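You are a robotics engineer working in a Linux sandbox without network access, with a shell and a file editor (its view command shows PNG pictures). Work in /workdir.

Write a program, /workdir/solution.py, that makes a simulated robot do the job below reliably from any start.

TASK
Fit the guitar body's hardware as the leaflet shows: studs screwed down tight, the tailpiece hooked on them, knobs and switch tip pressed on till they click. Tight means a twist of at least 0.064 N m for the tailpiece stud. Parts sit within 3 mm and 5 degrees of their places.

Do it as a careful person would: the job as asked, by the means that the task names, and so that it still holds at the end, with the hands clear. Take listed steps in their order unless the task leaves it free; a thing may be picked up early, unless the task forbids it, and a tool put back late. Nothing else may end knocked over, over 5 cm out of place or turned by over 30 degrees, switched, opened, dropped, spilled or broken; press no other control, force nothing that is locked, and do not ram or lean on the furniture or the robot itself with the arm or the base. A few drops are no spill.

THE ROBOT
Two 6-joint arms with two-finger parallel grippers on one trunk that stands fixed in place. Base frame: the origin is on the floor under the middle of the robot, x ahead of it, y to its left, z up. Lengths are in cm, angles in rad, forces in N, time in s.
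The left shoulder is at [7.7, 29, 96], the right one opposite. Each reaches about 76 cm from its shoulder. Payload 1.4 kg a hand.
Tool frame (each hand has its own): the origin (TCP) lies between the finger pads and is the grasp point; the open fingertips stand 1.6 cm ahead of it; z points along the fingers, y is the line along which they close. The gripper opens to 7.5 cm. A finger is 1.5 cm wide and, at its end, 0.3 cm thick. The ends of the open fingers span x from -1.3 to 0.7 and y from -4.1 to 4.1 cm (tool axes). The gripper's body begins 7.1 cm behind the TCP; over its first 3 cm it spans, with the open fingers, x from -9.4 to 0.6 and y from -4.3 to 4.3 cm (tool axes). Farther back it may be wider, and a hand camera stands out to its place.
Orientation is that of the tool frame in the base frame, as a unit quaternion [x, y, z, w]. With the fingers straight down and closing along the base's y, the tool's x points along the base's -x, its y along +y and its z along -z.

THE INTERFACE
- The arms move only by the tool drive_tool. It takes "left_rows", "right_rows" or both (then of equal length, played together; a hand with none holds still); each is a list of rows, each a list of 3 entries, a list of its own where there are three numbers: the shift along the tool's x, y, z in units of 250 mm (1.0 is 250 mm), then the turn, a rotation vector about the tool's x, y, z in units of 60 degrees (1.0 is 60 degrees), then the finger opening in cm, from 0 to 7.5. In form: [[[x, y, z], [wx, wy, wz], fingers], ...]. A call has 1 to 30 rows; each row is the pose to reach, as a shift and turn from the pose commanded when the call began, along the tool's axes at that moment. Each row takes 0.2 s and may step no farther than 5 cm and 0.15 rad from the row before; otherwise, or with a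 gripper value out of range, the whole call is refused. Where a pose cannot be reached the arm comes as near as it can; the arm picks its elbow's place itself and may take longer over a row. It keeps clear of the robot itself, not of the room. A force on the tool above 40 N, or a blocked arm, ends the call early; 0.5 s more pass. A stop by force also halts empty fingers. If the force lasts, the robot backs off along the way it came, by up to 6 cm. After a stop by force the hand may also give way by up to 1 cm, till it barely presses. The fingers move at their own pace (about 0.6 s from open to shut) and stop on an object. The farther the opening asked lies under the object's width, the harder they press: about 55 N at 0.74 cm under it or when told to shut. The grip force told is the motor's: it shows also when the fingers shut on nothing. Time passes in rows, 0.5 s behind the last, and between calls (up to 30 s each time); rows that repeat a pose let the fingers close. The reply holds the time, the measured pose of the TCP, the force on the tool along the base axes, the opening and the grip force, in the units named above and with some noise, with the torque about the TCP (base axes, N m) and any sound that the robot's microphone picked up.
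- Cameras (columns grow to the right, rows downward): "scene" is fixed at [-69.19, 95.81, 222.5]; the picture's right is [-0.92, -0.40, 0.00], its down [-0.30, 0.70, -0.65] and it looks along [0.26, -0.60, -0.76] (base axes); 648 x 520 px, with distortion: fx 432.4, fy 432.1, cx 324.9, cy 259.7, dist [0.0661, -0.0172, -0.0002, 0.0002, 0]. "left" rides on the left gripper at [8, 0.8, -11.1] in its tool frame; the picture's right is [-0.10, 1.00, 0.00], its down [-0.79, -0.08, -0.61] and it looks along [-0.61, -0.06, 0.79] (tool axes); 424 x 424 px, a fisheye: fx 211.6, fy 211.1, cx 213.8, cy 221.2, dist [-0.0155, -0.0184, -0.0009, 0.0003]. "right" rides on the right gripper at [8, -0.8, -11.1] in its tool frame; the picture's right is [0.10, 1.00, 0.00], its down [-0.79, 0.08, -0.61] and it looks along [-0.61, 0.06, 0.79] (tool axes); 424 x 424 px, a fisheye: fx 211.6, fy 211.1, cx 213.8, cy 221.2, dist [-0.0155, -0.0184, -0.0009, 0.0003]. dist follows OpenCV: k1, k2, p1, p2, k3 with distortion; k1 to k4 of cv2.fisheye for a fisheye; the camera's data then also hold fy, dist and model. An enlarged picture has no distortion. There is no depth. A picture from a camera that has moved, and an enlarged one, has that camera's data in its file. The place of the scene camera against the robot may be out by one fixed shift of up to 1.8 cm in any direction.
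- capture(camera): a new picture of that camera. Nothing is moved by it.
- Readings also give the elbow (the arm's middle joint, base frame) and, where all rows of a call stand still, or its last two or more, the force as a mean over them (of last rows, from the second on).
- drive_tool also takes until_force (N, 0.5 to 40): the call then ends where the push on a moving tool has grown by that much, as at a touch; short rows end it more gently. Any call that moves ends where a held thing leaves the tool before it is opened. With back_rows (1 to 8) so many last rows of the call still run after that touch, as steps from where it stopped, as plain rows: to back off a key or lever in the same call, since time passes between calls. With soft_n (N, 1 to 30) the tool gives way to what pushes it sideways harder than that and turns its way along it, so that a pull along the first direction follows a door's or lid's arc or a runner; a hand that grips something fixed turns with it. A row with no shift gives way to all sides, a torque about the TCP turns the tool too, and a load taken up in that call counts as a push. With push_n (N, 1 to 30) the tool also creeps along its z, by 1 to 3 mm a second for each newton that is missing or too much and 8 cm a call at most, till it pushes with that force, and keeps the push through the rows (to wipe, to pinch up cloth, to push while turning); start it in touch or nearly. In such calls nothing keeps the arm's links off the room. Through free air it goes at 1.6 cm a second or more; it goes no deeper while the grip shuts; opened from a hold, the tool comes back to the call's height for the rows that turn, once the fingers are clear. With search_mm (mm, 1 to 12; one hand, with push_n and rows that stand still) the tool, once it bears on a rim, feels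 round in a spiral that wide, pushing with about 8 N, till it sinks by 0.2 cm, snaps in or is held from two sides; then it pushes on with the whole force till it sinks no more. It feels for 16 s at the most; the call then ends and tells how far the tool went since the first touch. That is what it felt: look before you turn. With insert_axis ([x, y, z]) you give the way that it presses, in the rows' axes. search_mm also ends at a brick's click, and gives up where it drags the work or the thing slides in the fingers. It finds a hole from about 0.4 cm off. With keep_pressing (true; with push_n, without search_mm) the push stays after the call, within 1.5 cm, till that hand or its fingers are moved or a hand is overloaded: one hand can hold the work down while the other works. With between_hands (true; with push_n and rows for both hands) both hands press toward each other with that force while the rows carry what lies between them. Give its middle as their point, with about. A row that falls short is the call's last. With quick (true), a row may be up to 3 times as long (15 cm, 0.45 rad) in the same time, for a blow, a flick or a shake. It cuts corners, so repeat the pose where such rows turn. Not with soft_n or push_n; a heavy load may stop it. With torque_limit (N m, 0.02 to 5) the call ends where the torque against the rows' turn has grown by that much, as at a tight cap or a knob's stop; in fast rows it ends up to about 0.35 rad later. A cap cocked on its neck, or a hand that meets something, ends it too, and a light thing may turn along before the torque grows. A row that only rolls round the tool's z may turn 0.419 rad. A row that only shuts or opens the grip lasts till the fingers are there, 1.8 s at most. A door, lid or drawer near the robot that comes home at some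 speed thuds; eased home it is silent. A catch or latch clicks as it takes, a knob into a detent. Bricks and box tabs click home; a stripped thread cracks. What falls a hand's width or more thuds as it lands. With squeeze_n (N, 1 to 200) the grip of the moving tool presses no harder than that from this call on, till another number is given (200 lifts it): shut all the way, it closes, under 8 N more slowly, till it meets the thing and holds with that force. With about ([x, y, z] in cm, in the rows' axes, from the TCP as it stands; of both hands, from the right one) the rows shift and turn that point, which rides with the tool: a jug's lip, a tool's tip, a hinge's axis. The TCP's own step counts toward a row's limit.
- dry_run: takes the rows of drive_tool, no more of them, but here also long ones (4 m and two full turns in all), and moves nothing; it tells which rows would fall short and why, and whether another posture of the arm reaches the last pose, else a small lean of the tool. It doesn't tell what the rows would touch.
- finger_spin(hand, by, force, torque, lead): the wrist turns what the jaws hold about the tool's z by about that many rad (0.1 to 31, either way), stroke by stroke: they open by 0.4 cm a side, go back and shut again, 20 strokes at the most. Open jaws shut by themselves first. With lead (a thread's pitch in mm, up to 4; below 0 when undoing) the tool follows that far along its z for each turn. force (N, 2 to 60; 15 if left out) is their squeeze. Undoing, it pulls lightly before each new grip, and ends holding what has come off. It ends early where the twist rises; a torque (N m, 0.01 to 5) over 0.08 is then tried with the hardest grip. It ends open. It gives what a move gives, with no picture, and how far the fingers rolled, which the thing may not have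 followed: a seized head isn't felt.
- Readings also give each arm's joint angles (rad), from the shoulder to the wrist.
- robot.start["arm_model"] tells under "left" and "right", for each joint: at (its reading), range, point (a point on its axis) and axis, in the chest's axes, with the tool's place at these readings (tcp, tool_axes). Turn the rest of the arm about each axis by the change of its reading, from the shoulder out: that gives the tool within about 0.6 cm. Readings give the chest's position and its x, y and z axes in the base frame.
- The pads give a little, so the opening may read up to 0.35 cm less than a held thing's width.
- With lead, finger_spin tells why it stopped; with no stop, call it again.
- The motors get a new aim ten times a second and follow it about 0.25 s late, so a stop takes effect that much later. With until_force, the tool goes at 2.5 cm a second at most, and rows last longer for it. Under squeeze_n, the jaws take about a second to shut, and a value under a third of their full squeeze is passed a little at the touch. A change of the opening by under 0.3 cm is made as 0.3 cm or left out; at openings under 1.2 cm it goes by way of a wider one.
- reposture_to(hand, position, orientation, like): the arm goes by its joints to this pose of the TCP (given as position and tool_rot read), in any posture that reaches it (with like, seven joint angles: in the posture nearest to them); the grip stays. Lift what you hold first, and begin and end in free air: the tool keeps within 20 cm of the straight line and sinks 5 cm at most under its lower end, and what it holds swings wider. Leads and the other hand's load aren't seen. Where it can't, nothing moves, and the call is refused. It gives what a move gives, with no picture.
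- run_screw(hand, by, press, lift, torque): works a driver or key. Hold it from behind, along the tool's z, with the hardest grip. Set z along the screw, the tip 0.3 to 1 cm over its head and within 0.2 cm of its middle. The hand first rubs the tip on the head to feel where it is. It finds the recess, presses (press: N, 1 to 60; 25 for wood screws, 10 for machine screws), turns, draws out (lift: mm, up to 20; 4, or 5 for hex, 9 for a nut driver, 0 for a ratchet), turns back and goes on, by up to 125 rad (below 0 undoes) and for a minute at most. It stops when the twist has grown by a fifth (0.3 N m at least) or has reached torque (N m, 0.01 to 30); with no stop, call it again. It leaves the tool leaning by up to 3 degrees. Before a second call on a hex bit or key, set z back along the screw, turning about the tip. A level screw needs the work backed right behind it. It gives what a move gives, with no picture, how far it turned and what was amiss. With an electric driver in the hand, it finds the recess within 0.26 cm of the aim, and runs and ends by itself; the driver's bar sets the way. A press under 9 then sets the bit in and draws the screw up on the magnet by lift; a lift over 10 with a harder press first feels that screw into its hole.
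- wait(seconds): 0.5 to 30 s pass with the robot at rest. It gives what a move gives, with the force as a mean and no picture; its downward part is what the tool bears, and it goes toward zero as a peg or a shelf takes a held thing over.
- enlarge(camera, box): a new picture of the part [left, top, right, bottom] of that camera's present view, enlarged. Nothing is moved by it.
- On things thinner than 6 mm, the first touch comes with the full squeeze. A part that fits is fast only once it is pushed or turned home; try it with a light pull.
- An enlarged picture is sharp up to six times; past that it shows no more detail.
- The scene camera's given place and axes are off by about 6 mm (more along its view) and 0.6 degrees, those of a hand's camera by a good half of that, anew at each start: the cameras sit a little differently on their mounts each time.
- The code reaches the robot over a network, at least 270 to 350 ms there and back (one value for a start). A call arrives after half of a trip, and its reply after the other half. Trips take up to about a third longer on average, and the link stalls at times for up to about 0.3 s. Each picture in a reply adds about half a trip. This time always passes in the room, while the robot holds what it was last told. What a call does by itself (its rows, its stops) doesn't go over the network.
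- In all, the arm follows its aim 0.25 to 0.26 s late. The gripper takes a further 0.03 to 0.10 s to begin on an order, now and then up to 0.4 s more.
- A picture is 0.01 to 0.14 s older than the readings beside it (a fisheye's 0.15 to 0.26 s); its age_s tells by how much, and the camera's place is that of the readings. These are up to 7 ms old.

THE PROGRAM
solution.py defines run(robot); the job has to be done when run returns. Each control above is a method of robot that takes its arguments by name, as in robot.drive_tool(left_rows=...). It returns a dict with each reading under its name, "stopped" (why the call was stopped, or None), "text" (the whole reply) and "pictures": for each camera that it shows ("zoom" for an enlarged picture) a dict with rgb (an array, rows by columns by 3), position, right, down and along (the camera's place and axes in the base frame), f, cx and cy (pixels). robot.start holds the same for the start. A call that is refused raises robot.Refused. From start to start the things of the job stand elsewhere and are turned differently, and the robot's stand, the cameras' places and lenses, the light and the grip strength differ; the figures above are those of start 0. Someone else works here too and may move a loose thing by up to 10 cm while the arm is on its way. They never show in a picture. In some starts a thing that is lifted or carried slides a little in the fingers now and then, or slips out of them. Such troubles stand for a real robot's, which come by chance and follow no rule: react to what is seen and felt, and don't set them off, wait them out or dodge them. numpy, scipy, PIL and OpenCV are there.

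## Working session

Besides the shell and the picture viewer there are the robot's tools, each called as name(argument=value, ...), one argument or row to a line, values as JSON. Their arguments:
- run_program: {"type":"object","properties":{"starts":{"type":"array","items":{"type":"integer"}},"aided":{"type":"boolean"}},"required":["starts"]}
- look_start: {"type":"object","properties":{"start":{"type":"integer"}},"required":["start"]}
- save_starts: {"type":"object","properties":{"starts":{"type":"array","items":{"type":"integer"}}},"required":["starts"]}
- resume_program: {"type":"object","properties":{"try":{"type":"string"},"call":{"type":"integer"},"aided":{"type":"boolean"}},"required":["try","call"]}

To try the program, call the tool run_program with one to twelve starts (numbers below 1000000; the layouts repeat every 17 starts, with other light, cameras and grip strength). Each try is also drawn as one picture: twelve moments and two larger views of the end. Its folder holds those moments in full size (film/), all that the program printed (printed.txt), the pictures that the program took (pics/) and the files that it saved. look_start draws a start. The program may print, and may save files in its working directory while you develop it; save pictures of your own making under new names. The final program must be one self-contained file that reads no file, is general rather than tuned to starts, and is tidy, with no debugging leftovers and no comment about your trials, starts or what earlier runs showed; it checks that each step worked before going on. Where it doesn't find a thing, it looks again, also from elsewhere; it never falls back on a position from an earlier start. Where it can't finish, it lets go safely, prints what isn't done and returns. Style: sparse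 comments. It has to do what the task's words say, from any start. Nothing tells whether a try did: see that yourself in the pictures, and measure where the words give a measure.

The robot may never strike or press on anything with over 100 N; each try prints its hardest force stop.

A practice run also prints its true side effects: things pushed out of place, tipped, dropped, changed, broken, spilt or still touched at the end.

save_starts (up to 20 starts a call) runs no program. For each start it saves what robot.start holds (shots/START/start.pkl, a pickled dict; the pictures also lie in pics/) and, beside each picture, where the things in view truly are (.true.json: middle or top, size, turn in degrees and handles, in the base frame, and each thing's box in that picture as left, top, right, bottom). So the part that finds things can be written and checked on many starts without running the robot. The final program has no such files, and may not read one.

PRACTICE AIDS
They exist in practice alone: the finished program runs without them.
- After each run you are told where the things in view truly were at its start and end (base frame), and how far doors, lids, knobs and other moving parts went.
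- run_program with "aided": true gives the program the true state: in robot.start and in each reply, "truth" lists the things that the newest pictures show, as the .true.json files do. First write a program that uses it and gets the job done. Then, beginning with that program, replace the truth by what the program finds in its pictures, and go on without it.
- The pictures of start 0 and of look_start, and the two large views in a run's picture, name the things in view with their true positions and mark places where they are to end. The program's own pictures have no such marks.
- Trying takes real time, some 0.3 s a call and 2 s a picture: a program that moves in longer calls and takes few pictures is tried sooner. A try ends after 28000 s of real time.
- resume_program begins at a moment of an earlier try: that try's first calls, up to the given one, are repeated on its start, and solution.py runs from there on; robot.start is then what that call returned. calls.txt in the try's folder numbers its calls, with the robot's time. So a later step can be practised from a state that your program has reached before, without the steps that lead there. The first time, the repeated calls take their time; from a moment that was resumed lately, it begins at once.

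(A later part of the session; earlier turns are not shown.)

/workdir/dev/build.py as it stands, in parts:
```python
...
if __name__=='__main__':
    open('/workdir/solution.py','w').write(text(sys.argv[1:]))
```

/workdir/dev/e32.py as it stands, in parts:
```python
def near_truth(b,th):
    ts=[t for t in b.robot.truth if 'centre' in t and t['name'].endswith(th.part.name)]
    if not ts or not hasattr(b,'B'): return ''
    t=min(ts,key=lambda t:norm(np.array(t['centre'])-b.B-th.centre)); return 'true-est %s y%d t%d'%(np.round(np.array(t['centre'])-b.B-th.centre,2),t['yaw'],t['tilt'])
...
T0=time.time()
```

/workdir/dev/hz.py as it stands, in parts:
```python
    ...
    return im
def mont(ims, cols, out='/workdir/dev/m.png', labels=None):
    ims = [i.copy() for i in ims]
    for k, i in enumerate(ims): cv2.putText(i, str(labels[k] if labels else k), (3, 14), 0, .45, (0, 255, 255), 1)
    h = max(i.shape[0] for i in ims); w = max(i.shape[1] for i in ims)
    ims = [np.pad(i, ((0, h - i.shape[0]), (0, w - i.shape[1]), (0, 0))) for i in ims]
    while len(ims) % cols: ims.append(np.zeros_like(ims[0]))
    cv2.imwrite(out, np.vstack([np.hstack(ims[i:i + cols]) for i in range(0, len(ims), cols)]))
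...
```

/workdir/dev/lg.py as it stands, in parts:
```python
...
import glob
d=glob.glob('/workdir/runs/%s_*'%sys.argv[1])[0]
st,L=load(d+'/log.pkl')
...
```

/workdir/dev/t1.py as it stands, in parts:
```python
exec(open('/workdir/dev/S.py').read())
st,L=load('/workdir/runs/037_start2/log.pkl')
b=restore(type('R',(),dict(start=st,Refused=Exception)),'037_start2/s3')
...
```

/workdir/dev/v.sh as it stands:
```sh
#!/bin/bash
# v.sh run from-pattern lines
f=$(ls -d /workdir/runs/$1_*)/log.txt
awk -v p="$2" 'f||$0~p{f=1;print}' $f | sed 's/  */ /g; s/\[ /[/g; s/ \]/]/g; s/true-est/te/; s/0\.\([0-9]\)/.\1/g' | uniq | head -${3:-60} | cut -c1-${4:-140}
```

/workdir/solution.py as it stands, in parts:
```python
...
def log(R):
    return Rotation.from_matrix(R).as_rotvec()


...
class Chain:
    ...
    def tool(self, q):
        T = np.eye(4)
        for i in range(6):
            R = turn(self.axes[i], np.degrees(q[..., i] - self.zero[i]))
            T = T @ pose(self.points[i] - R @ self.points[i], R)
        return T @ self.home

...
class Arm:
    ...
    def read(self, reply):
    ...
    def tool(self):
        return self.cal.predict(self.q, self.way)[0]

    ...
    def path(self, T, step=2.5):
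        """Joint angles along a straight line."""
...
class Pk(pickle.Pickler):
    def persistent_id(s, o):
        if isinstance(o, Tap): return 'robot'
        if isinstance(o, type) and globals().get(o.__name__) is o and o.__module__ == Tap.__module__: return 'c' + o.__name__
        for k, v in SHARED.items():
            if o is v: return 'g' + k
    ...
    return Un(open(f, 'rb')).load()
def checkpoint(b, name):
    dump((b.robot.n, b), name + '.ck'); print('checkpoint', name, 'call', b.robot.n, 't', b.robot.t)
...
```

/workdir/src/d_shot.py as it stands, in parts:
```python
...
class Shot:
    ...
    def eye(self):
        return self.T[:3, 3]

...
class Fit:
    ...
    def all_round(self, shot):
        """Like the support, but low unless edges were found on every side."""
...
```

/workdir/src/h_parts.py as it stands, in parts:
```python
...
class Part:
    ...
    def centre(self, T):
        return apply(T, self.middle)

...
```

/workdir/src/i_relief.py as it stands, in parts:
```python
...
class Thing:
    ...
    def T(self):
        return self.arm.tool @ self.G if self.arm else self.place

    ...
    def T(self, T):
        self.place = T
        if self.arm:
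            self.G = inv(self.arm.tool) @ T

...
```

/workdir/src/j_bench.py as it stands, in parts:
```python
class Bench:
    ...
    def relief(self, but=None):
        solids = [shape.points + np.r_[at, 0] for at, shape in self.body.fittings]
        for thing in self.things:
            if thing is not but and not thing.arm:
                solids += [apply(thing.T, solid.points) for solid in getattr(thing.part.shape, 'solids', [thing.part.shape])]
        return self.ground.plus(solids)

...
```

```bash
cd /workdir; sed -i 's/s\/0\\.\\(\[0-9\]\\)\/.\\1\/g/s\/\\b0\\.\\([0-9]\\)\/.\\1\/g/' dev/v.sh; cat dev/v.sh | tail -1; dev/v.sh 039 . 2000 | grep -v "^ feed\|^ lead\|^ sight\|^ down\|^ press\|^checkp" | head -130; ls runs/038_start0/*.png
```

```text
awk -v p="$2" 'f||$0~p{f=1;print}' $f | sed 's/  */ /g; s/\[ /[/g; s/ \]/]/g; s/true-est/te/; s/\b0\.\([0-9]\)/.\1/g' | uniq | head -${3:-60} | cut -c1-${4:-140}
 fingers l .78 [-.09 .04 .33 .03 .19 .13]
 fingers r .85 [-.2 .16 -.08 .1 -.06 -.14]
survey [('parts board', .83), ('stud', .84), ('tailpiece', .57), ('bridge', .82), ('stud', .73), ('knob board', .86), ('knob', .74), ('knob'
== seat 0 pickup real 85
 locate pickup .60 [16.11 -25.17 -3.29] ax h46 t3.0 te [.09 -.08 -.01] y137 t0 #71
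 pick r .4 y46 t-12 r0 o5.5 s
 hover .60 [.24 .02 .1 -2.28 -2.72 -.11]
 regard .65 w3.48 [-.06 .06 -.06 -2.08 .14 .6] te [-.15 -.15 -.18] y137 t1 #84
 regard .53 w3.48 [.01 .04 0. -.82 .11 -.51] te [-.02 -0. .08] y90 t1 #87
 regard .48 w3.48 [-.01 0. 0. -.05 -.59 -.15] te [-.02 -.01 .04] y89 t0 #91
 regard .54 w3.48 [-.03 .01 -.01 .42 -.55 .65] te [-0. -.07 0.] y90 t1 #109
 inspect .70 [-.05 -0. .11 .02 -.58 -.37] te [.06 -.03 -.12] y90 t0 #113 t185
== seat 1 pickup real 127
 locate pickup .65 [28.83 -22.41 -3.19] ax h112 t1.7 te [-.23 -.24 -.11] y21 t0 #116
 pick r 8.8 y-67 t6 r20 o5.9 
 hover .72 [-.11 -.27 .09 -1.68 .61 -.92]
 regard .21 w3.70 [.01 -.06 .02 2.02 .31 .29] te [-.22 -.06 -.18] y21 t1 #128
 regard .74 w3.70 [.03 -.49 -.13 18.02 .25 1.87] te [-.07 -.02 -.24] y21 t1 #128
 regard .74 w3.70 [.01 .02 -.01 -.41 .46 -.3] te [.1 -.12 -.08] y51 t1 #132
 locate pickup .67 [-3.52 14.02 1.23] ax h-40 t0.5 te [.02 -.07 -.03] y50 t0 #143
 pick l .0 y-40 t-3 r0 o5.3 s
 hover .77 [-.03 .07 .02 -.6 .02 .15]
 regard .78 w3.46 [-.03 .03 .01 -.76 -.21 .14] te [.04 -.09 -.12] y50 t0 #155
 regard .76 w3.46 [.01 -.02 0. .36 0. -0.] te [.06 -.09 -.17] y91 t0 #158
 regard .79 w3.46 [0. -0. -0. .04 .04 -0.] te [.1 -.09 -.14] y90 t1 #165
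 regard .85 w3.46 [-.02 0. -0. -.02 -.73 -0.] te [.04 -.07 -.11] y90 t0 #182
 inspect .86 [-.04 .02 .2 -.01 -.24 -.14] te [.04 -.07 -.22] y90 t0 #186 t312
== seat 2 stud real 206
 locate stud .87 [-7.73 36.47 -3.75] ax h162 t89.6 te [.03 -.12 -.05] y-17 t90 #189
 pick l 9.4 y87 t-21 r0 o4.3 
 hover .15 [-.14 -.11 -.06 -.21 -.85 3.41]
Trying again: the stud is not under the hand
 locate stud .87 [-7.81 36.5 -3.76] ax h162 t89.6 te [.11 -.15 -.04] y-17 t90 #196
 pick l 11.1 y72 t-14 r0 o4.0 
 hover .36 [-0. .08 .02 -.16 -.48 -1.66]
 regard .16 w1.10 [.01 -.03 -.01 1.06 .49 .09] te [.49 -.56 .48] y71 t91 #210
 regard .28 w1.10 [-.72 -.01 .31 .22 -25.79 .06] te [.37 -.91 .87] y71 t91 #210
 regard .33 w1.08 [-.03 -.02 -.02 .52 -.31 .31] te [-.5 .09 .95] y-144 t91 #214
 regard .32 w1.08 [-.19 -.04 .54 .71 5.41 .39] te [-.52 .06 1.52] y-144 t91 #214
 regard .27 w1.10 [.02 -.01 .01 .18 -.97 .08] te [-.57 .08 .89] y-144 t90 #218
 regard .36 w1.10 [-1.38 -.06 .3 6.21 -27.43 -3.16] te [-.14 .43 1.99] y-144 t90 #218
Trying again: the left arm was held up (None)
 regard .19 w1.10 [0. -.04 -.02 .61 -1.54 .75] te [-.92 .1 1.84] y-151 t87 #224
 regard .29 w1.10 [1.13 -.12 .07 1.57 27.45 1.64] te [-.96 -.08 1.05] y-151 t87 #224
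 regard .32 w1.10 [0. .01 0. -.47 .77 -.18] te [-.5 .2 1.32] y-147 t85 #228
 regard .34 w1.10 [-.31 .04 -.29 -.84 -10.03 -.49] te [-.35 .34 1.24] y-147 t85 #228
 regard .35 w1.10 [-.02 0. -.01 -.18 .12 -.09] te [-.43 .21 1.37] y-146 t86 #234
 regard .40 w1.10 [.34 -.03 -.53 -.2 2.87 2.82] te [-.38 .18 .75] y-146 t86 #234
 regard .29 w1.10 [.03 .01 .02 .02 -1.06 -.13] te [-.39 .18 1.4] y-146 t87 #250
 regard .41 w1.10 [.34 .01 -.21 1.41 -.44 1.02] te [-.51 .09 1.05] y-146 t87 #250
 regard .39 w1.10 [-.05 .02 -.03 -1.37 .89 -.68] te [-.54 .15 1.] y-147 t85 #255
 regard .48 w1.10 [.14 .03 -.21 -.93 4.39 -1.57] te [-.54 .14 .74] y-147 t85 #255
 regard .31 w1.08 [.07 .02 .04 .08 .89 .15] te [-.5 .18 .71] y-148 t86 #273
 regard .43 w1.08 [.49 .01 .09 -.7 1.96 .61] te [-.78 -.07 .57] y-148 t86 #273
 inspect .21 [-.02 -.03 -.04 -.65 .39 -0.] te [3.9 4.84 .55] y-132 t90 #277 t470
Trying again: the stud is not seen in its place
 locate stud .20 [4.22 8.96 1.11] ax h-122 t177.7 te [3.78 4.69 -.41] y-132 t90 #280
Trying again: the stud is gone
 locate stud .65 [20.36 20.16 -3.73] ax h-102 t89.7 te [-.06 .09 -.07] y78 t90 #283
 pick l 4.9 y77 t-14 r0 o3.1 s
 hover .66 [-.01 .18 .06 -.07 .01 .4]
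 regard .59 w1.20 [0. -.01 .01 .08 .05 .3] te [-.1 -.2 -.17] y-13 t90 #299
 regard .71 w1.20 [-.01 0. -.01 -.01 -.61 -.05] te [-.03 -.05 -.08] y125 t91 #303
 locate stud .57 [-7.17 10.76 .64] ax h62 t90.2 te [.07 -.11 -.04] y150 t90 #312
 pick l 2.0 y-117 t-47 r0 o3.1 s
 hover .80 [.05 -.1 .01 .45 -.25 -2.12]
 regard .84 w1.20 [-.03 -.01 -.04 .3 -.78 .27] te [.05 -.05 -.03] y151 t90 #323
 regard .76 w1.20 [.01 .01 .01 -.29 .45 -.27] te [-.02 -.09 .01] y67 t1 #327
 regard .69 w1.20 [.03 .02 .03 -.38 1.16 -.35] te [.07 -.07 -.06] y67 t0 #331
 regard .68 w1.18 [.05 .05 .04 -.97 .78 -.89] te [.05 -.11 -.07] y64 t0 #345
 inspect .71 [-.01 .03 .86 -.33 -.57 .01] te [.01 -.11 -.15] y64 t0 #349 t600
 inspect .82 [.01 0. .77 -.03 -.23 -0.] te [-.02 -.08 -.06] y64 t0 #353 t606
21/.09 21/.09 21/.05 18/.08 21/.08 16/.07 23/.06 23/.08 16/.08 16/.09 23/.10 #401 stopped in row 13 (left hand): the held thing left the too
0/-.06 #405 stopped in row 12 (left hand): the held thing left the tool; the commanded pose is now the measured one
0/-.07 inspect .69 [0. -.06 .06 -2.74 -.14 0.] te [-.01 -.07 -.05] y64 t0 #410 t755
== seat 3 stud real 515
 locate stud .83 [8.06 13.21 .64] ax h-58 t90.2 te [.04 -.06 .06] y31 t90 #420
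 pick l 4.2 y-58 t-15 r0 o3.1 s
 hover .68 [.02 -.04 .07 -.47 -.28 -.33]
 regard .63 w1.18 [.06 -0. -0. .06 .15 .22] te [.02 -.03 -.07] y30 t89 #433
 regard .67 w1.18 [0. .01 0. .02 -.12 .07] te [.06 -.1 .01] y150 t90 #436
 locate stud .74 [-7.09 10.44 .63] ax h60 t91.0 te [.09 -.09 .07] y150 t90 #444
 pick l 1.5 y-119 t-51 r0 o3.1 s
 hover .76 [-.06 -.02 .03 1.52 -.93 -2.11]
 regard .78 w1.18 [.06 .03 .08 -.6 3.05 -.47] te [.17 -.04 .01] y149 t90 #455
 regard .47 w1.18 [.12 -.12 .08 1.8 3.16 1.35] te [.11 .1 -.1] y-130 t4 #458
 regard .61 w1.18 [-.02 0. -.01 .56 -.04 .38] te [.07 .09 -.06] y-130 t7 #462
 regard .66 w1.18 [-.02 .01 -.01 .01 -.43 -.03] te [.04 -.05 -.08] y-130 t6 #484
 regard .54 w1.18 [-0. -.01 -0. -.11 -.49 -.12] te [.07 -.03 -.09] y-130 t6 #490
 regard .58 w1.18 [-.01 -.06 -.01 1.47 -.04 1.04] te [.06 .03 -.05] y-130 t5 #507
 regard .69 w1.18 [-.02 0. -.01 .08 -.61 -.02] te [.08 .03 -.04] y-130 t6 #513
 regard .54 w1.18 [.07 .02 .05 -.95 2.01 -.43] te [.04 -0. -.07] y-131 t5 #527
 inspect .91 [.01 .02 .93 -.18 -.15 0.] te [0. -.1 -.22] y-131 t0 #531 t956
 inspect .81 [-.01 -.01 .81 .07 -.22 0.] te [.03 -.07 -.1] y-131 t0 #535 t962
22/.10 25/.06 18/.05 21/.04 21/.04 23/.12 20/.06 18/.10 18/.07 21/.08 21/.08 #583 stopped in row 15 (left hand): the held thing left the too
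0/.02 #587 stopped in row 14 (left hand): the held thing left the tool; the commanded pose is now the measured one
0/-.06 inspect .71 [.02 -.05 .03 -1.4 -.29 -.01] te [-0. -.05 -.01] y-131 t0 #592 t1110
== seat 4 tailpiece real 757
 locate tailpiece .61 [6.98 26.19 -1.4] ax h0 t1.5 te [.02 -.14 -0.] y-90 t0 #596
 pick l .5 y0 t-6 r0 o3.5 s
 hover .59 [.04 -.03 .01 -.39 -.71 .15]
 regard .57 w1.63 [-.03 -.01 -.01 .13 .55 -.28] te [-.07 -.09 -.07] y-89 t1 #610
 regard .55 w1.63 [-.02 -.01 -.01 -.04 -.51 -.18] te [-.01 -.08 -.01] y-90 t1 #613
 regard .56 w1.63 [0. -.01 0. .28 .05 .24] te [.04 -.03 -.01] y-90 t1 #620
 regard .57 w1.63 [0. 0. 0. .05 -.26 .07] te [-.04 -.1 -.01] y-90 t2 #640
 inspect .65 [.01 .03 -.02 .04 -.75 .22] te [-0. -.09 -.09] y-90 t0 #644 t1190
== seat 5 bridge real 820
 locate bridge .83 [7.03 31.49 -1.53] ax h179 t0.6 te [-.03 -.04 .03] y-90 t0 #647
 pick l .4 y0 t-6 r0 o3.2 s
 hover .57 [.02 .02 .01 -1.35 -.86 .06]
 regard .55 w1.33 [.06 -.04 .03 .82 .1 -.68] te [-.04 -.05 .01] y-90 t0 #658
 regard .60 w1.33 [-.01 -0. -0. .27 -.17 .06] te [-.03 .02 .03] y-91 t2 #661
 regard .59 w1.33 [-0. -0. -0. .07 -.06 .04] te [-.06 .02 .09] y-90 t2 #665
 regard .65 w1.33 [-.01 .02 0. -.47 -1.77 .26] te [-.05 -.03 .02] y-90 t1 #690
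 inspect .66 [.01 -.04 .05 -1.42 -.69 -.23] te [-0. -.04 -.02] y-90 t0 #694 t1266
== seat 6 knob real 881
 locate knob .77 [-14.42 -27.65 -2.61] ax h71 t0.3 te [.02 -.1 .01] y-39 t0 #698
 pick r 1.3 y-15 t18 r0 o4.3 s
 hover .76 [.05 -.04 .01 -.25 .26 -.01]
 regard .72 w2.34 [-.02 .01 -.04 .23 .01 .05] te [-.03 -.01 .04] y-40 t2 #707
 regard .74 w2.34 [0. -0. -0. .02 -.04 -.01] te [.04 -.03 .04] y-39 t1 #710
 regard .73 w2.34 [0. -0. -0. .08 .02 .01] te [-.03 -.03 .02] y-39 t0 #715
 regard .78 w2.34 [0. 0. -0. -.04 -.09 -.03] te [-0. -.05 .01] y-38 t0 #735
 inspect .78 [0. 0. .13 -.08 1.03 0.] te [.02 -.06 -.03] y-37 t0 #739 t1336
 inspect .72 [.02 -.01 .13 .18 .08 -.02] te [.01 -.05 -.03] y-37 t0 #743 t1343
 #755 heard: snap
 inspect .72 [.01 -.01 .01 .16 .01 -0.] te [.03 -.04 -.01] y-36 t0 #759 t1369
== seat 7 knob real 969
 locate knob .65 [-4.47 -34.13 -3.01] ax h-54 t39.5 te [-.03 -.12 .01] y64 t40 #762
 pick r 2.3 y-54 t21 r0 o4.3 s
runs/038_start0/film.png
runs/038_start0/show0.png
runs/038_start0/show1.png
runs/038_start0/show2.png
runs/038_start0/show3.png
```

```bash
cd /workdir; dev/v.sh 039 "== seat 9" 70; cat > dev/cut.py <<'EOF'
# cut.py run first last : tiles of the show*.png by running number
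import sys,glob,cv2,numpy as np
d=glob.glob('/workdir/runs/%s_*'%sys.argv[1])[0]; T=[]
for k in eval(sys.argv[2]):
    im=cv2.imread(d+'/show%d.png'%(k//20)); w=im.shape[1]//5; h=424; j=k%20
    t=im[j//5*h:j//5*h+h,j%5*w:j%5*w+w].copy(); cv2.putText(t,str(k),(3,410),0,.6,(0,255,255),1); T.append(cv2.resize(t,(330,330),interpolation=cv2.INTER_AREA))
c=min(len(T),5)
while len(T)%c: T.append(T[0]*0)
cv2.imwrite('/workdir/dev/m.png',np.vstack([np.hstack(T[i:i+c]) for i in range(0,len(T),c)]))
EOF
grep -n "^  \(locate\|hover\|regard\|inspect\)\|inspect" runs/038_start0/log.txt | cat -n | grep -n "locate stud" | cut -c1-60; grep "^  \(locate\|hover\|regard\)\|inspect" runs/039_start1/log.txt | cat -n | grep "locate \(stud\|sw\)" | cut -c1-60 | head -14
```

```text
== seat 9 switch tip real 1146
 locate switch tip .65 [5.98 -20.78 -3.97] ax h23 t82.4 te [-.08 -.07 -.03] y96 t85 #888
 pick r 8.7 y113 t-14 r0 o2.6 
 hover .79 [-.04 .08 .05 -.86 2.1 -.95]
 down [.02 .01 .05 -.21 -.02 -.14]
 regard .74 w1.69 [.07 -.01 .1 4.72 -.02 -2.44] te [.05 -.07 -.06] y93 t85 #904
 regard .83 w1.69 [-.01 -.01 .01 .73 -.06 .58] te [-.03 -.04 -.09] y-103 t83 #908
 locate switch tip .87 [7.17 -3.47 .44] ax h-99 t84.9 te [-.07 -.08 -.04] y-172 t85 #917
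 pick r 1.2 y80 t-51 r0 o2.7 s
 hover .82 [.02 .01 .02 .69 -.11 -.1]
 down [.02 -.01 .03 -.14 .09 .09]
 regard .64 w0.84 [-.11 0. -.09 1.06 -.97 .74] te [.06 -.01 -.05] y-179 t86 #931
 regard .84 w0.84 [0. -.02 0. .44 .15 .32] te [.04 .01 -.05] y80 t3 #934
 regard .81 w0.84 [-0. -.01 -0. .38 -.08 .26] te [.06 .06 -.04] y80 t3 #937
 feed 1.81 [.01 -0. .67 .21 -.21 0.] z 1.78 [2. 1. -0.] #946
 feed 1.58 [.01 .03 .55 .28 .19 0.] z 1.66 [-1. -0. 2.] #949
 feed 1.34 [.02 .01 .35 .42 .01 -0.] z 1.46 [-1. -1. 5.] #951
 feed 1.11 [-.02 .13 .27 1.04 .09 -0.] z 1.38 [-2. -4. 4.] #954
 feed -3.00 [-.02 .11 .3 1.11 .05 -0.] z 1.41 [1. -1. -2.] #956
 regard .58 w0.84 [-.04 -.04 -.03 1.1 -3.75 .49] te [.04 -0. -0.] y79 t6 #958
 inspect .32 [-.03 -.03 .56 .5 -.16 0.] te [.55 -1.37 -1.7] y-3 t96 #962 t1710
 inspect .16 [-.06 -0. -.09 1.43 2.21 -0.] te [.55 -1.39 -1.05] y-3 t96 #966 t1720
Trying again: the switch tip is not seen in its place
 locate switch tip .53 [-9. -12.57 .89] ax h132 t0.4 te [.5 -1.38 -.39] y-3 t96 #969
 pick r .0 y14 t-3 r0 o2.7 s
 hover .33 [-.16 -.07 -.05 -1. -.19 -.01]
 down [-.09 -.08 .14 -.18 .25 -.29]
Trying again: the fingers missed the switch tip
 locate switch tip .60 [-8.59 -13.91 .44] ax h-71 t86.0 te [-.01 -.04 .06] y-6 t97 #985
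 pick r 1.3 y108 t-48 r0 o2.7 s
 hover .49 [.02 .02 -.03 2.16 .64 -1.89]
 down [-0. .03 .01 -.07 .19 .02]
 regard .57 w0.86 [-.16 .04 -.14 -.39 -6.37 -.4] te [.06 .01 .04] y-11 t97 #997
 regard .85 w0.84 [-.05 -.08 -.04 1.8 -2.01 1.76] te [.04 .05 -.02] y-101 t4 #1001
 regard .86 w0.84 [-.01 -.01 -.01 .28 -.38 .27] te [.01 .09 -.08] y-101 t1 #1004
 feed 1.81 [0. .03 .7 .16 .1 0.] z 1.81 [-0. 0. 0.] #1011
 feed 1.58 [-.01 .02 .52 .13 .08 0.] z 1.63 [-1. 1. 2.] #1012
 feed 1.34 [-.01 .1 .42 .62 .47 0.] z 1.53 [0. -2. 2.] #1015
 feed 1.11 [-.04 .2 .36 1.21 .22 -0.] z 1.47 [-1. 0. 4.] #1018
 feed -3.00 [-.1 .23 .41 1.34 .38 0.] z 1.52 [0. 0. -1.] #1020
 feed -6.00 [-.05 .18 .4 1.35 .26 0.] z 1.51 [-0. 0. -0.] #1022
 regard .53 w0.84 [-.01 .11 -.03 -2.4 -3.83 -2.75] te [0. -.01 -.01] y-104 t11 #1024
 inspect .38 [-.04 -.11 -.39 -2.89 1.75 -0.] #1028 t1837
 inspect .17 [-.06 0. -.05 -.19 1.51 0.] te [-1.75 -4.32 -4.9] y-111 t0 #1032 t1846
Trying again: the switch tip is not seen in its place
 locate switch tip .49 [-9.07 -12.42 .89] ax h44 t2.6 te [-1.73 -4.43 -4.19] y-111 t0 #1035
 pick r .0 y104 t-3 r0 o2.7 s
 hover .25 [.15 -.22 -.06 .18 -.55 .11]
 down [-.02 -.01 -.03 -.26 .27 -0.]
 #1047 stopped in row 4 (right hand): the held thing left the tool; the commanded pose is now the measured one
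Trying again: the right arm was held up (stopped in row 4 (right hand): the held thing left the tool; the commanded pose is now the measured
 lead switch tip .64 [-10.8 -16.9 -3.3]
 locate switch tip .65 [-10.82 -16.84 -3.32] ax h177 t0.2 te [.02 -.01 .02] y-111 t0 #1065
Trying again: no hold of the switch tip will do
 locate switch tip .12 [-9.11 -12.6 .44] ax h114 t84.2 #1068
Trying again: the switch tip is gone
 lead switch tip .51 [-10.8 -16.9 -3.3]
 locate switch tip .68 [-10.82 -16.85 -3.32] ax h150 t0.3 te [.02 0. .02] y-111 t0 #1076
Trying again: no hold of the switch tip will do
 locate switch tip .06 [-9.07 -12.32 .89] ax h13 t1.5 #1079
Trying again: the switch tip is gone
 sight r .48 n=102 [.01 -.04 0. -.03 .11 .01]
 lead switch tip .36 [-10.8 -16.9 -3.3]
 lead switch tip .59 [-10.8 -16.9 -3.3]
 locate switch tip .68 [-10.82 -16.84 -3.31] ax h124 t0.3 te [.02 -.01 .01] y-111 t0 #1092
Trying again: no hold of the switch tip will do
 locate switch tip .08 [-9.07 -12.31 .89] ax h0 t1.3 #1095
Trying again: the switch tip is gone
 lead switch tip .66 [-10.8 -16.9 -3.3]
 lead knob .37 [-6.6 -22.7 -2.2]
19:    19	72:  locate stud 0.80 [-14.96  26.37  -3.75] ax h-
23:    23	78:  locate stud 0.81 [-0.68  7.49  0.64] ax h-120
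32:    32	97:  locate stud 0.87 [-2.12 21.27 -3.79] ax h-34 
    20	  locate stud 0.87 [-7.73 36.47 -3.75] ax h162 t89.6 
    22	  locate stud 0.87 [-7.81 36.5  -3.76] ax h162 t89.6 
    43	  locate stud 0.20 [4.22 8.96 1.11] ax h-122 t177.7 t
    44	  locate stud 0.65 [20.36 20.16 -3.73] ax h-102 t89.7
    48	  locate stud 0.57 [-7.17 10.76  0.64] ax h62 t90.2 t
    57	  locate stud 0.83 [ 8.06 13.21  0.64] ax h-58 t90.2 
    61	  locate stud 0.74 [-7.09 10.44  0.63] ax h60 t91.0 t
   115	  locate switch tip 0.65 [  5.98 -20.78  -3.97] ax h2
   119	  locate switch tip 0.87 [ 7.17 -3.47  0.44] ax h-99 
   127	  locate switch tip 0.53 [ -9.   -12.57   0.89] ax h1
   129	  locate switch tip 0.60 [ -8.59 -13.91   0.44] ax h-
   137	  locate switch tip 0.49 [ -9.07 -12.42   0.89] ax h4
   139	  locate switch tip 0.65 [-10.82 -16.84  -3.32] ax h1
   140	  locate switch tip 0.12 [ -9.11 -12.6    0.44] ax h1
```

```bash
cd /workdir; python3 dev/cut.py 038 "[31,32,33,34,36]" && cp dev/m.png dev/m1.png; python3 dev/cut.py 039 "[19,20,22,23,25,122,123,124,125,126,131,132,133,134,136]"; python3 -c "
import cv2,numpy as np
cv2.imwrite('dev/m.png',np.vstack([cv2.imread('dev/m1.png'),cv2.imread('dev/m.png')]))"
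```

```text
(no output)
```

View /workdir/dev/m.png

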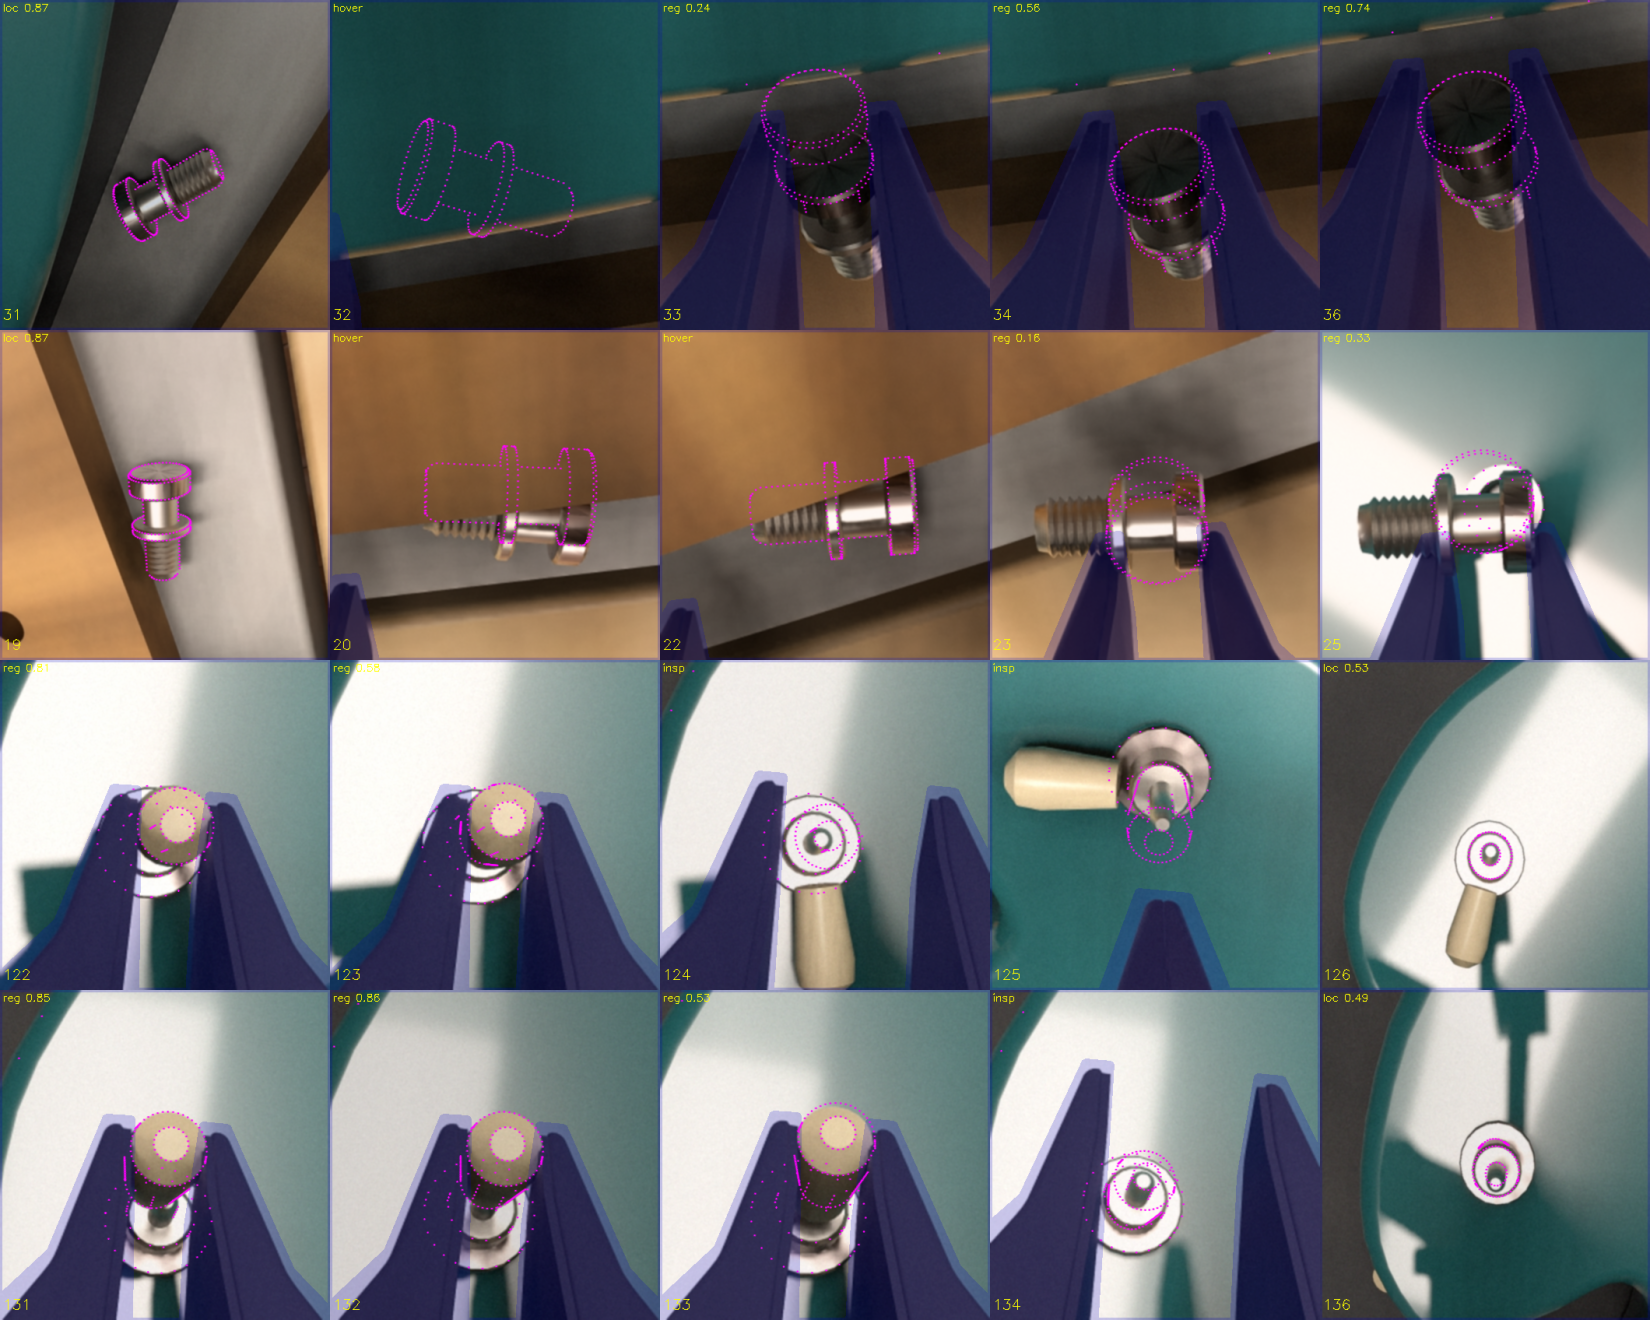

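```bash
cd /workdir; cat > dev/rp.py <<'EOF'
# replay a run offline from a checkpoint: replay(run, ck, notes)
import sys,glob,os,numpy as np
def replay(run,ck,setup=None,stop=None,off=0):
    d=glob.glob('/workdir/runs/%s_*'%run)[0]; G={'__name__':'sol'}
    exec(compile(open(d+'/solution.py').read(),'sol','exec'),G)
    st,L=G['load'](d+'/log.pkl')
    class End(BaseException): pass
    class R:
        start=st; n=0
        class Refused(Exception): pass
        def __getattr__(s,name):
            def call(**kw):
                if s.n>=len(L) or (stop and s.n+off>=stop): raise End
                n,k,r=L[s.n]; s.n+=1; assert n==name,(s.n,n,name); return r
            return call
    r=R(); G['checkpoint']=lambda *a:None
    if ck is None: b=G['boot'](r); k=0
    else: b=G['restore'](r,os.path.basename(d)+'/s%d'%ck); r.n=b.robot.n-off; k=ck
    if setup: setup(G,b)
    try: G['play'](b,k)
    except End: pass
    return G,b
EOF
cat > dev/t2.py <<'EOF'
from rp import *
def setup(G,b):
    old=G['NOTES']['regard']
    def reg(b,th,shot,fit,score):
        t=[t for t in b.robot.truth if t['name'].endswith('switch tip')]
        print('   #%d est base'%b.robot.n,np.round(fit.T[:3,3]-np.r_[G['SWITCH'],0],2),'axis',np.round(fit.T[:3,2],2),'tool z',np.round(th.arm.tool[:3,2],2),'y',np.round(th.arm.tool[:3,1],2),[(np.round(np.array(x['centre'])-b.B-np.r_[G['SWITCH'],0],2),x['yaw'],x['tilt']) for x in t])
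    G['NOTES'].update(regard=reg,feed=lambda *a:0)
G,b=replay('039',9,setup,1030)
print([t for t in b.robot.truth if 'tip' in t['name']], b.B)
EOF
cd dev; python3 t2.py | grep -v "down\|sight" | cut -c1-220
```

```text
== seat 9 switch tip real 0
  locate switch tip 0.65 [  5.98 -20.78  -3.97] ax h23 t82.4 true-est [-0.08 -0.07 -0.03] y96 t85 #888
  pick r 8.7 y113 t-14 r0 o2.6 
  hover 0.79 [-0.04  0.08  0.05 -0.86  2.1  -0.95]
   #904 est base [14.76 -8.39 -1.4 ] axis [0.92 0.39 0.07] tool z [-0.11  0.23 -0.97] y [-0.93 -0.37  0.02] [(array([15.62, -8.11, -1.4 ]), 93.0, 85)]
   #908 est base [16.11  9.89  1.7 ] axis [-0.18 -0.98  0.11] tool z [-0.   -0.01 -1.  ] y [ 0.22  0.98 -0.01] [(array([15.92,  8.99,  1.7 ]), -103.0, 83)]
  locate switch tip 0.87 [ 7.17 -3.47  0.44] ax h-99 t84.9 true-est [-0.07 -0.08 -0.04] y-172 t85 #917
  pick r 1.2 y80 t-51 r0 o2.7 s
  hover 0.82 [ 0.02  0.01  0.02  0.69 -0.11 -0.1 ]
   #931 est base [16.42  9.97  2.91] axis [-0.18 -0.98  0.05] tool z [ 0.13  0.78 -0.62] y [-0.99  0.16 -0.01] [(array([16.32,  9.09,  2.9 ]), -179.0, 86)]
   #934 est base [0.08 0.09 3.16] axis [-0.   -0.01  1.  ] tool z [-0.04  0.57 -0.82] y [0.99 0.13 0.03] [(array([0.12, 0.09, 4.  ]), 80.0, 3)]
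   #937 est base [-0.06  0.03  2.06] axis [0.01 0.   1.  ] tool z [-0.05  0.57 -0.82] y [0.99 0.13 0.03] [(array([0.02, 0.09, 2.9 ]), 80.0, 3)]
   #958 est base [-0.03  0.05  1.42] axis [0.01 0.05 1.  ] tool z [-0.05  0.59 -0.81] y [0.99 0.14 0.04] [(array([0.02, 0.09, 2.3 ]), 79.0, 6)]
  inspect 0.32 [-0.03 -0.03  0.56  0.5  -0.16  0.  ] true-est [ 0.55 -1.37 -1.7 ] y-3 t96 #962 t1710
  inspect 0.16 [-0.06 -0.   -0.09  1.43  2.21 -0.  ] true-est [ 0.55 -1.39 -1.05] y-3 t96 #966 t1720
Trying again: the switch tip is not seen in its place
  locate switch tip 0.53 [ -9.   -12.57   0.89] ax h132 t0.4 true-est [ 0.5  -1.38 -0.39] y-3 t96 #969
  pick r 0.0 y14 t-3 r0 o2.7 s
  hover 0.33 [-0.16 -0.07 -0.05 -1.   -0.19 -0.01]
Trying again: the fingers missed the switch tip
  locate switch tip 0.60 [ -8.59 -13.91   0.44] ax h-71 t86.0 true-est [-0.01 -0.04  0.06] y-6 t97 #985
  pick r 1.3 y108 t-48 r0 o2.7 s
  hover 0.49 [ 0.02  0.02 -0.03  2.16  0.64 -1.89]
   #997 est base [ 0.39 -0.48  2.73] axis [ 0.3  -0.95 -0.08] tool z [-0.22  0.74 -0.64] y [-0.96 -0.29 -0.01] [(array([ 0.72, -1.31,  2.7 ]), -11.0, 97)]
   #1001 est base [-0.26  0.01  2.84] axis [0.04 0.03 1.  ] tool z [-0.05  0.7  -0.71] y [ 1.    0.06 -0.01] [(array([-0.18,  0.09,  3.7 ]), -101.0, 4)]
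   #1004 est base [-0.09 -0.01  2.19] axis [0.01 0.01 1.  ] tool z [-0.02  0.72 -0.69] y [1.   0.07 0.03] [(array([-0.08,  0.09,  3.  ]), -101.0, 1)]
   #1024 est base [0.07 0.16 1.53] axis [-0.06  0.04  1.  ] tool z [-0.02  0.75 -0.67] y [1.   0.06 0.04] [(array([0.02, 0.19, 2.4 ]), -104.0, 11)]
  inspect 0.38 [-0.04 -0.11 -0.39 -2.89  1.75 -0.  ]  #1028 t1837
[] [34.5  -1.95 78.4 ]
```

```bash
cd /workdir/dev; grep -A3 "pick l 11.1" ../runs/039_start1/log.txt | cut -c1-120; cat > t3.py <<'EOF'
from rp import *
import io,contextlib
out=[]
def setup(G,b):
    def reg(b,th,shot,fit,score):
        if th.part not in G['LARGE']: return
        A=th.arm; T=fit.T
        for _ in range(2):
            f=G['Fit'](G['Among'](th.part.shape,T,b.relief()),T,[shot],G['spread'](A.tool,[.2,.1,.2,1.5,3,1.5]),np.geomspace(.3,.05,5),th.part.centre(T)); T=f.T
        nt=lambda T:G['near_truth'](b,G['Thing'](th.part,T))[9:]
        out.append('%s #%d %.2f %s | %.2f %s'%(th.part.name,b.robot.n,score,nt(fit.T),f.all_round(shot),nt(f.T)))
    G['NOTES'].update(regard=reg)
with contextlib.redirect_stdout(io.StringIO()):
    replay('038',0,setup,241); replay('039',0,setup,186); replay('039',4,setup,694)
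print('\n'.join(out))
EOF
python3 t3.py
```

```text
  pick l 11.1 y72 t-14 r0 o4.0 
      sight l 0.00 n=0 [0. 0. 0. 0. 0. 0.]
  hover 0.36 [-0.    0.08  0.02 -0.16 -0.48 -1.66]
  down [ 0.03 -0.01 -0.01 -0.21  0.3  -0.01]
pickup #100 0.63 [ 0.   -0.14 -0.16] y-95 t1 | 0.64 [ 0.04 -0.14 -0.19] y-95 t1
pickup #103 0.75 [ 0.17 -0.04 -0.13] y-89 t2 | 0.81 [ 0.14 -0.05 -0.09] y-89 t2
pickup #109 0.67 [ 0.19 -0.   -0.2 ] y-90 t0 | 0.70 [ 0.15 -0.   -0.17] y-90 t0
pickup #121 0.64 [ 0.23 -0.06 -0.11] y-90 t2 | 0.67 [ 0.19 -0.06 -0.08] y-90 t2
pickup #129 0.67 [ 0.21 -0.02 -0.19] y-90 t1 | 0.70 [ 0.17 -0.03 -0.15] y-90 t1
pickup #146 0.67 [ 0.14  0.03 -0.22] y-90 t2 | 0.70 [ 0.1   0.03 -0.19] y-90 t2
pickup #154 0.79 [ 0.21 -0.01 -0.18] y-90 t1 | 0.82 [ 0.19 -0.01 -0.15] y-90 t1
pickup #180 0.80 [ 0.21 -0.02 -0.13] y-90 t0 | 0.83 [ 0.18 -0.02 -0.1 ] y-90 t0
pickup #202 0.54 [-0.12 -0.03 -0.14] y89 t1 | 0.55 [-0.08 -0.03 -0.16] y89 t1
pickup #205 0.52 [ 0.15 -0.08 -0.03] y91 t1 | 0.62 [ 0.12 -0.04 -0.14] y91 t1
pickup #210 0.50 [ 0.15 -0.06 -0.08] y90 t1 | 0.62 [ 0.14 -0.02 -0.21] y90 t1
pickup #237 0.68 [ 0.07 -0.08 -0.04] y90 t0 | 0.70 [ 0.12 -0.08 -0.07] y90 t0
pickup #84 0.65 [-0.15 -0.15 -0.18] y137 t1 | 0.63 [-0.13 -0.14 -0.21] y137 t1
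pickup #87 0.53 [-0.02 -0.    0.08] y90 t1 | 0.62 [ 0.11 -0.   -0.06] y90 t1
pickup #91 0.48 [-0.02 -0.01  0.04] y89 t0 | 0.70 [ 0.09  0.   -0.13] y89 t0
pickup #109 0.54 [-0.   -0.07  0.  ] y90 t1 | 0.86 [ 0.12 -0.04 -0.14] y90 t1
pickup #128 0.21 [-0.22 -0.06 -0.18] y21 t1 | 0.23 [-0.51 -0.    0.35] y21 t1
pickup #128 0.74 [-0.07 -0.02 -0.24] y21 t1 | 0.75 [-0.07 -0.02 -0.25] y21 t1
pickup #132 0.74 [ 0.1  -0.12 -0.08] y51 t1 | 0.81 [ 0.12 -0.11 -0.12] y51 t1
pickup #155 0.78 [ 0.04 -0.09 -0.12] y50 t0 | 0.78 [ 0.03 -0.09 -0.11] y50 t0
pickup #158 0.76 [ 0.06 -0.09 -0.17] y91 t0 | 0.75 [ 0.07 -0.09 -0.18] y91 t0
pickup #165 0.79 [ 0.1  -0.09 -0.14] y90 t1 | 0.79 [ 0.1  -0.09 -0.14] y90 t1
pickup #182 0.85 [ 0.04 -0.07 -0.11] y90 t0 | 0.85 [ 0.05 -0.07 -0.11] y90 t0
tailpiece #610 0.57 [-0.07 -0.09 -0.07] y-89 t1 | 0.58 [-0.16 -0.08  0.07] y-89 t1
tailpiece #613 0.55 [-0.01 -0.08 -0.01] y-90 t1 | 0.56 [-0.06 -0.08  0.07] y-90 t1
tailpiece #620 0.56 [ 0.04 -0.03 -0.01] y-90 t1 | 0.57 [ 0.01 -0.03  0.04] y-90 t1
tailpiece #640 0.57 [-0.04 -0.1  -0.01] y-90 t2 | 0.61 [-0.05 -0.09  0.  ] y-90 t2
bridge #658 0.55 [-0.04 -0.05  0.01] y-90 t0 | 0.57 [-0.09 -0.04  0.07] y-90 t0
bridge #661 0.60 [-0.03  0.02  0.03] y-91 t2 | 0.61 [ 0.06 -0.01 -0.09] y-91 t2
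bridge #665 0.59 [-0.06  0.02  0.09] y-90 t2 | 0.61 [-0.01  0.02  0.03] y-90 t2
bridge #690 0.65 [-0.05 -0.03  0.02] y-90 t1 | 0.64 [ 0.   -0.02 -0.05] y-90 t1
```

```bash
cd /workdir/dev; cat > t3.py <<'EOF'
from rp import *
import io,contextlib
out=[]
def setup(G,b):
    def test(b,th,shot,T0,tag):
        if th.part is not G['PICKUP']: return
        s='%s #%d '%(tag,b.robot.n)
        for L,W,r in ((8.57,3.48,.65),(8.65,3.48,.65),(8.65,3.54,.65),(8.65,3.54,.72),(8.57,3.54,.65)):
            sh=G['Prism'](G['rounded'](L,W,r,3),0,2.23,.25); T=T0
            for _ in range(2):
                f=G['Fit'](G['Among'](sh,T,b.relief(th)),T,[shot],G['spread'](np.eye(4),[.2,.2,.2,1.5,1.5,1.5]),np.geomspace(.3,.05,5),th.part.centre(T)); T=f.T
            s+='| %.2f %s'%(f.all_round(shot),G['near_truth'](b,G['Thing'](th.part,T))[9:].split(']')[0].replace('0.','.').replace('  ',' '))
        out.append(s)
    G['NOTES'].update(inspect=lambda b,th,goal,c,f:test(b,th,c,f.T,'I'),locate=lambda b,th,c,s,T:test(b,th,c,T,'L'),regard=lambda b,th,c,f,s:b.robot.n in (109,180,210,91,165) and test(b,th,c,f.T,'R'))
with contextlib.redirect_stdout(io.StringIO()):
    replay('038',0,setup,242); replay('039',0,setup,187)
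print('\n'.join(out))
EOF
python3 t3.py
```

```text
L #87 | 0.81 [-.03 -.01 -.12| 0.84 [-.05 -.01 -.1 | 0.89 [-.2 -.05 .12| 0.84 [-.19 -.05 .11| 0.87 [-.18 -.05 .1 
R #109 | 0.70 [ .16 -.  -.17| 0.70 [ .13 -.  -.16| 0.79 [-.02 -.01 -.03| 0.68 [ .01 -.  -.05| 0.80 [ .02 -.  -.05
R #180 | 0.82 [ .18 -.02 -.1 | 0.84 [ .15 -.02 -.08| 0.82 [ .02 -.02 .04| 0.74 [ .05 -.02 .02| 0.80 [ .05 -.02 .02
I #184 | 0.89 [ .19 -.03 -.25| 0.87 [ .17 -.03 -.23| 0.89 [ .03 -.03 -.04| 0.85 [ .05 -.03 -.06| 0.88 [ .05 -.03 -.05
L #187 | 0.73 [-.19 -.21 .02| 0.72 [-.21 -.22 .04| 0.75 [-.26 -.25 .11| 0.70 [-.26 -.25 .11| 0.70 [-.29 -.29 .16
R #210 | 0.54 [ .22 -.06 -.12| 0.60 [ .09 -.02 -.19| 0.64 [-.01 -.06 -. | 0.56 [ .03 -.05 -.02| 0.66 [ .03 -.05 -.02
I #241 | 0.91 [ .12 -.08 -.19| 0.91 [ .1 -.08 -.18| 0.90 [-.07 -.08 -.04| 0.85 [-.06 -.08 -.05| 0.87 [-.05 -.08 -.05
L #71 | 0.69 [ .07 -.1 -.08| 0.83 [ .05 -.12 -.04| 0.78 [ .  -.09 .01| 0.77 [ .  -.08 -.01| 0.69 [ .01 -.07 -.09
R #91 | 0.70 [ .09 .  -.12| 0.67 [ .07 -.  -.1 | 0.75 [-.06 -.  .03| 0.69 [-.02 -.  -.01| 0.72 [-.02 -.01 .04
R #109 | 0.86 [ .12 -.04 -.14| 0.86 [ .09 -.04 -.11| 0.86 [-.03 -.04 .02| 0.80 [ .01 -.04 -.01| 0.85 [ .  -.04 -. 
I #113 | 0.90 [ .13 -.02 -.21| 0.88 [ .12 -.03 -.19| 0.92 [-.02 -.03 -. | 0.86 [-.  -.03 -.03| 0.90 [-.  -.03 -.02
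L #116 | 0.70 [-.19 -.17 -.17| 0.72 [-.2 -.22 -.15| 0.70 [-.26 -.29 -.08| 0.67 [-.25 -.27 -.1 | 0.66 [-.25 -.24 -.1 
L #143 | 0.76 [ .02 -.07 -.06| 0.65 [ .02 -.07 .05| 0.81 [ .02 -.07 .14| 0.77 [ .03 -.06 .13| 0.73 [ .05 -.04 .02
R #165 | 0.79 [ .1 -.09 -.14| 0.71 [ .06 -.09 -.1 | 0.83 [-.  -.09 . | 0.82 [ .02 -.09 -.03| 0.78 [ .04 -.09 -.04
I #186 | 0.88 [ .06 -.07 -.24| 0.83 [ .04 -.07 -.22| 0.90 [-.07 -.06 -.02| 0.87 [-.06 -.06 -.04| 0.90 [-.06 -.06 -.04
```

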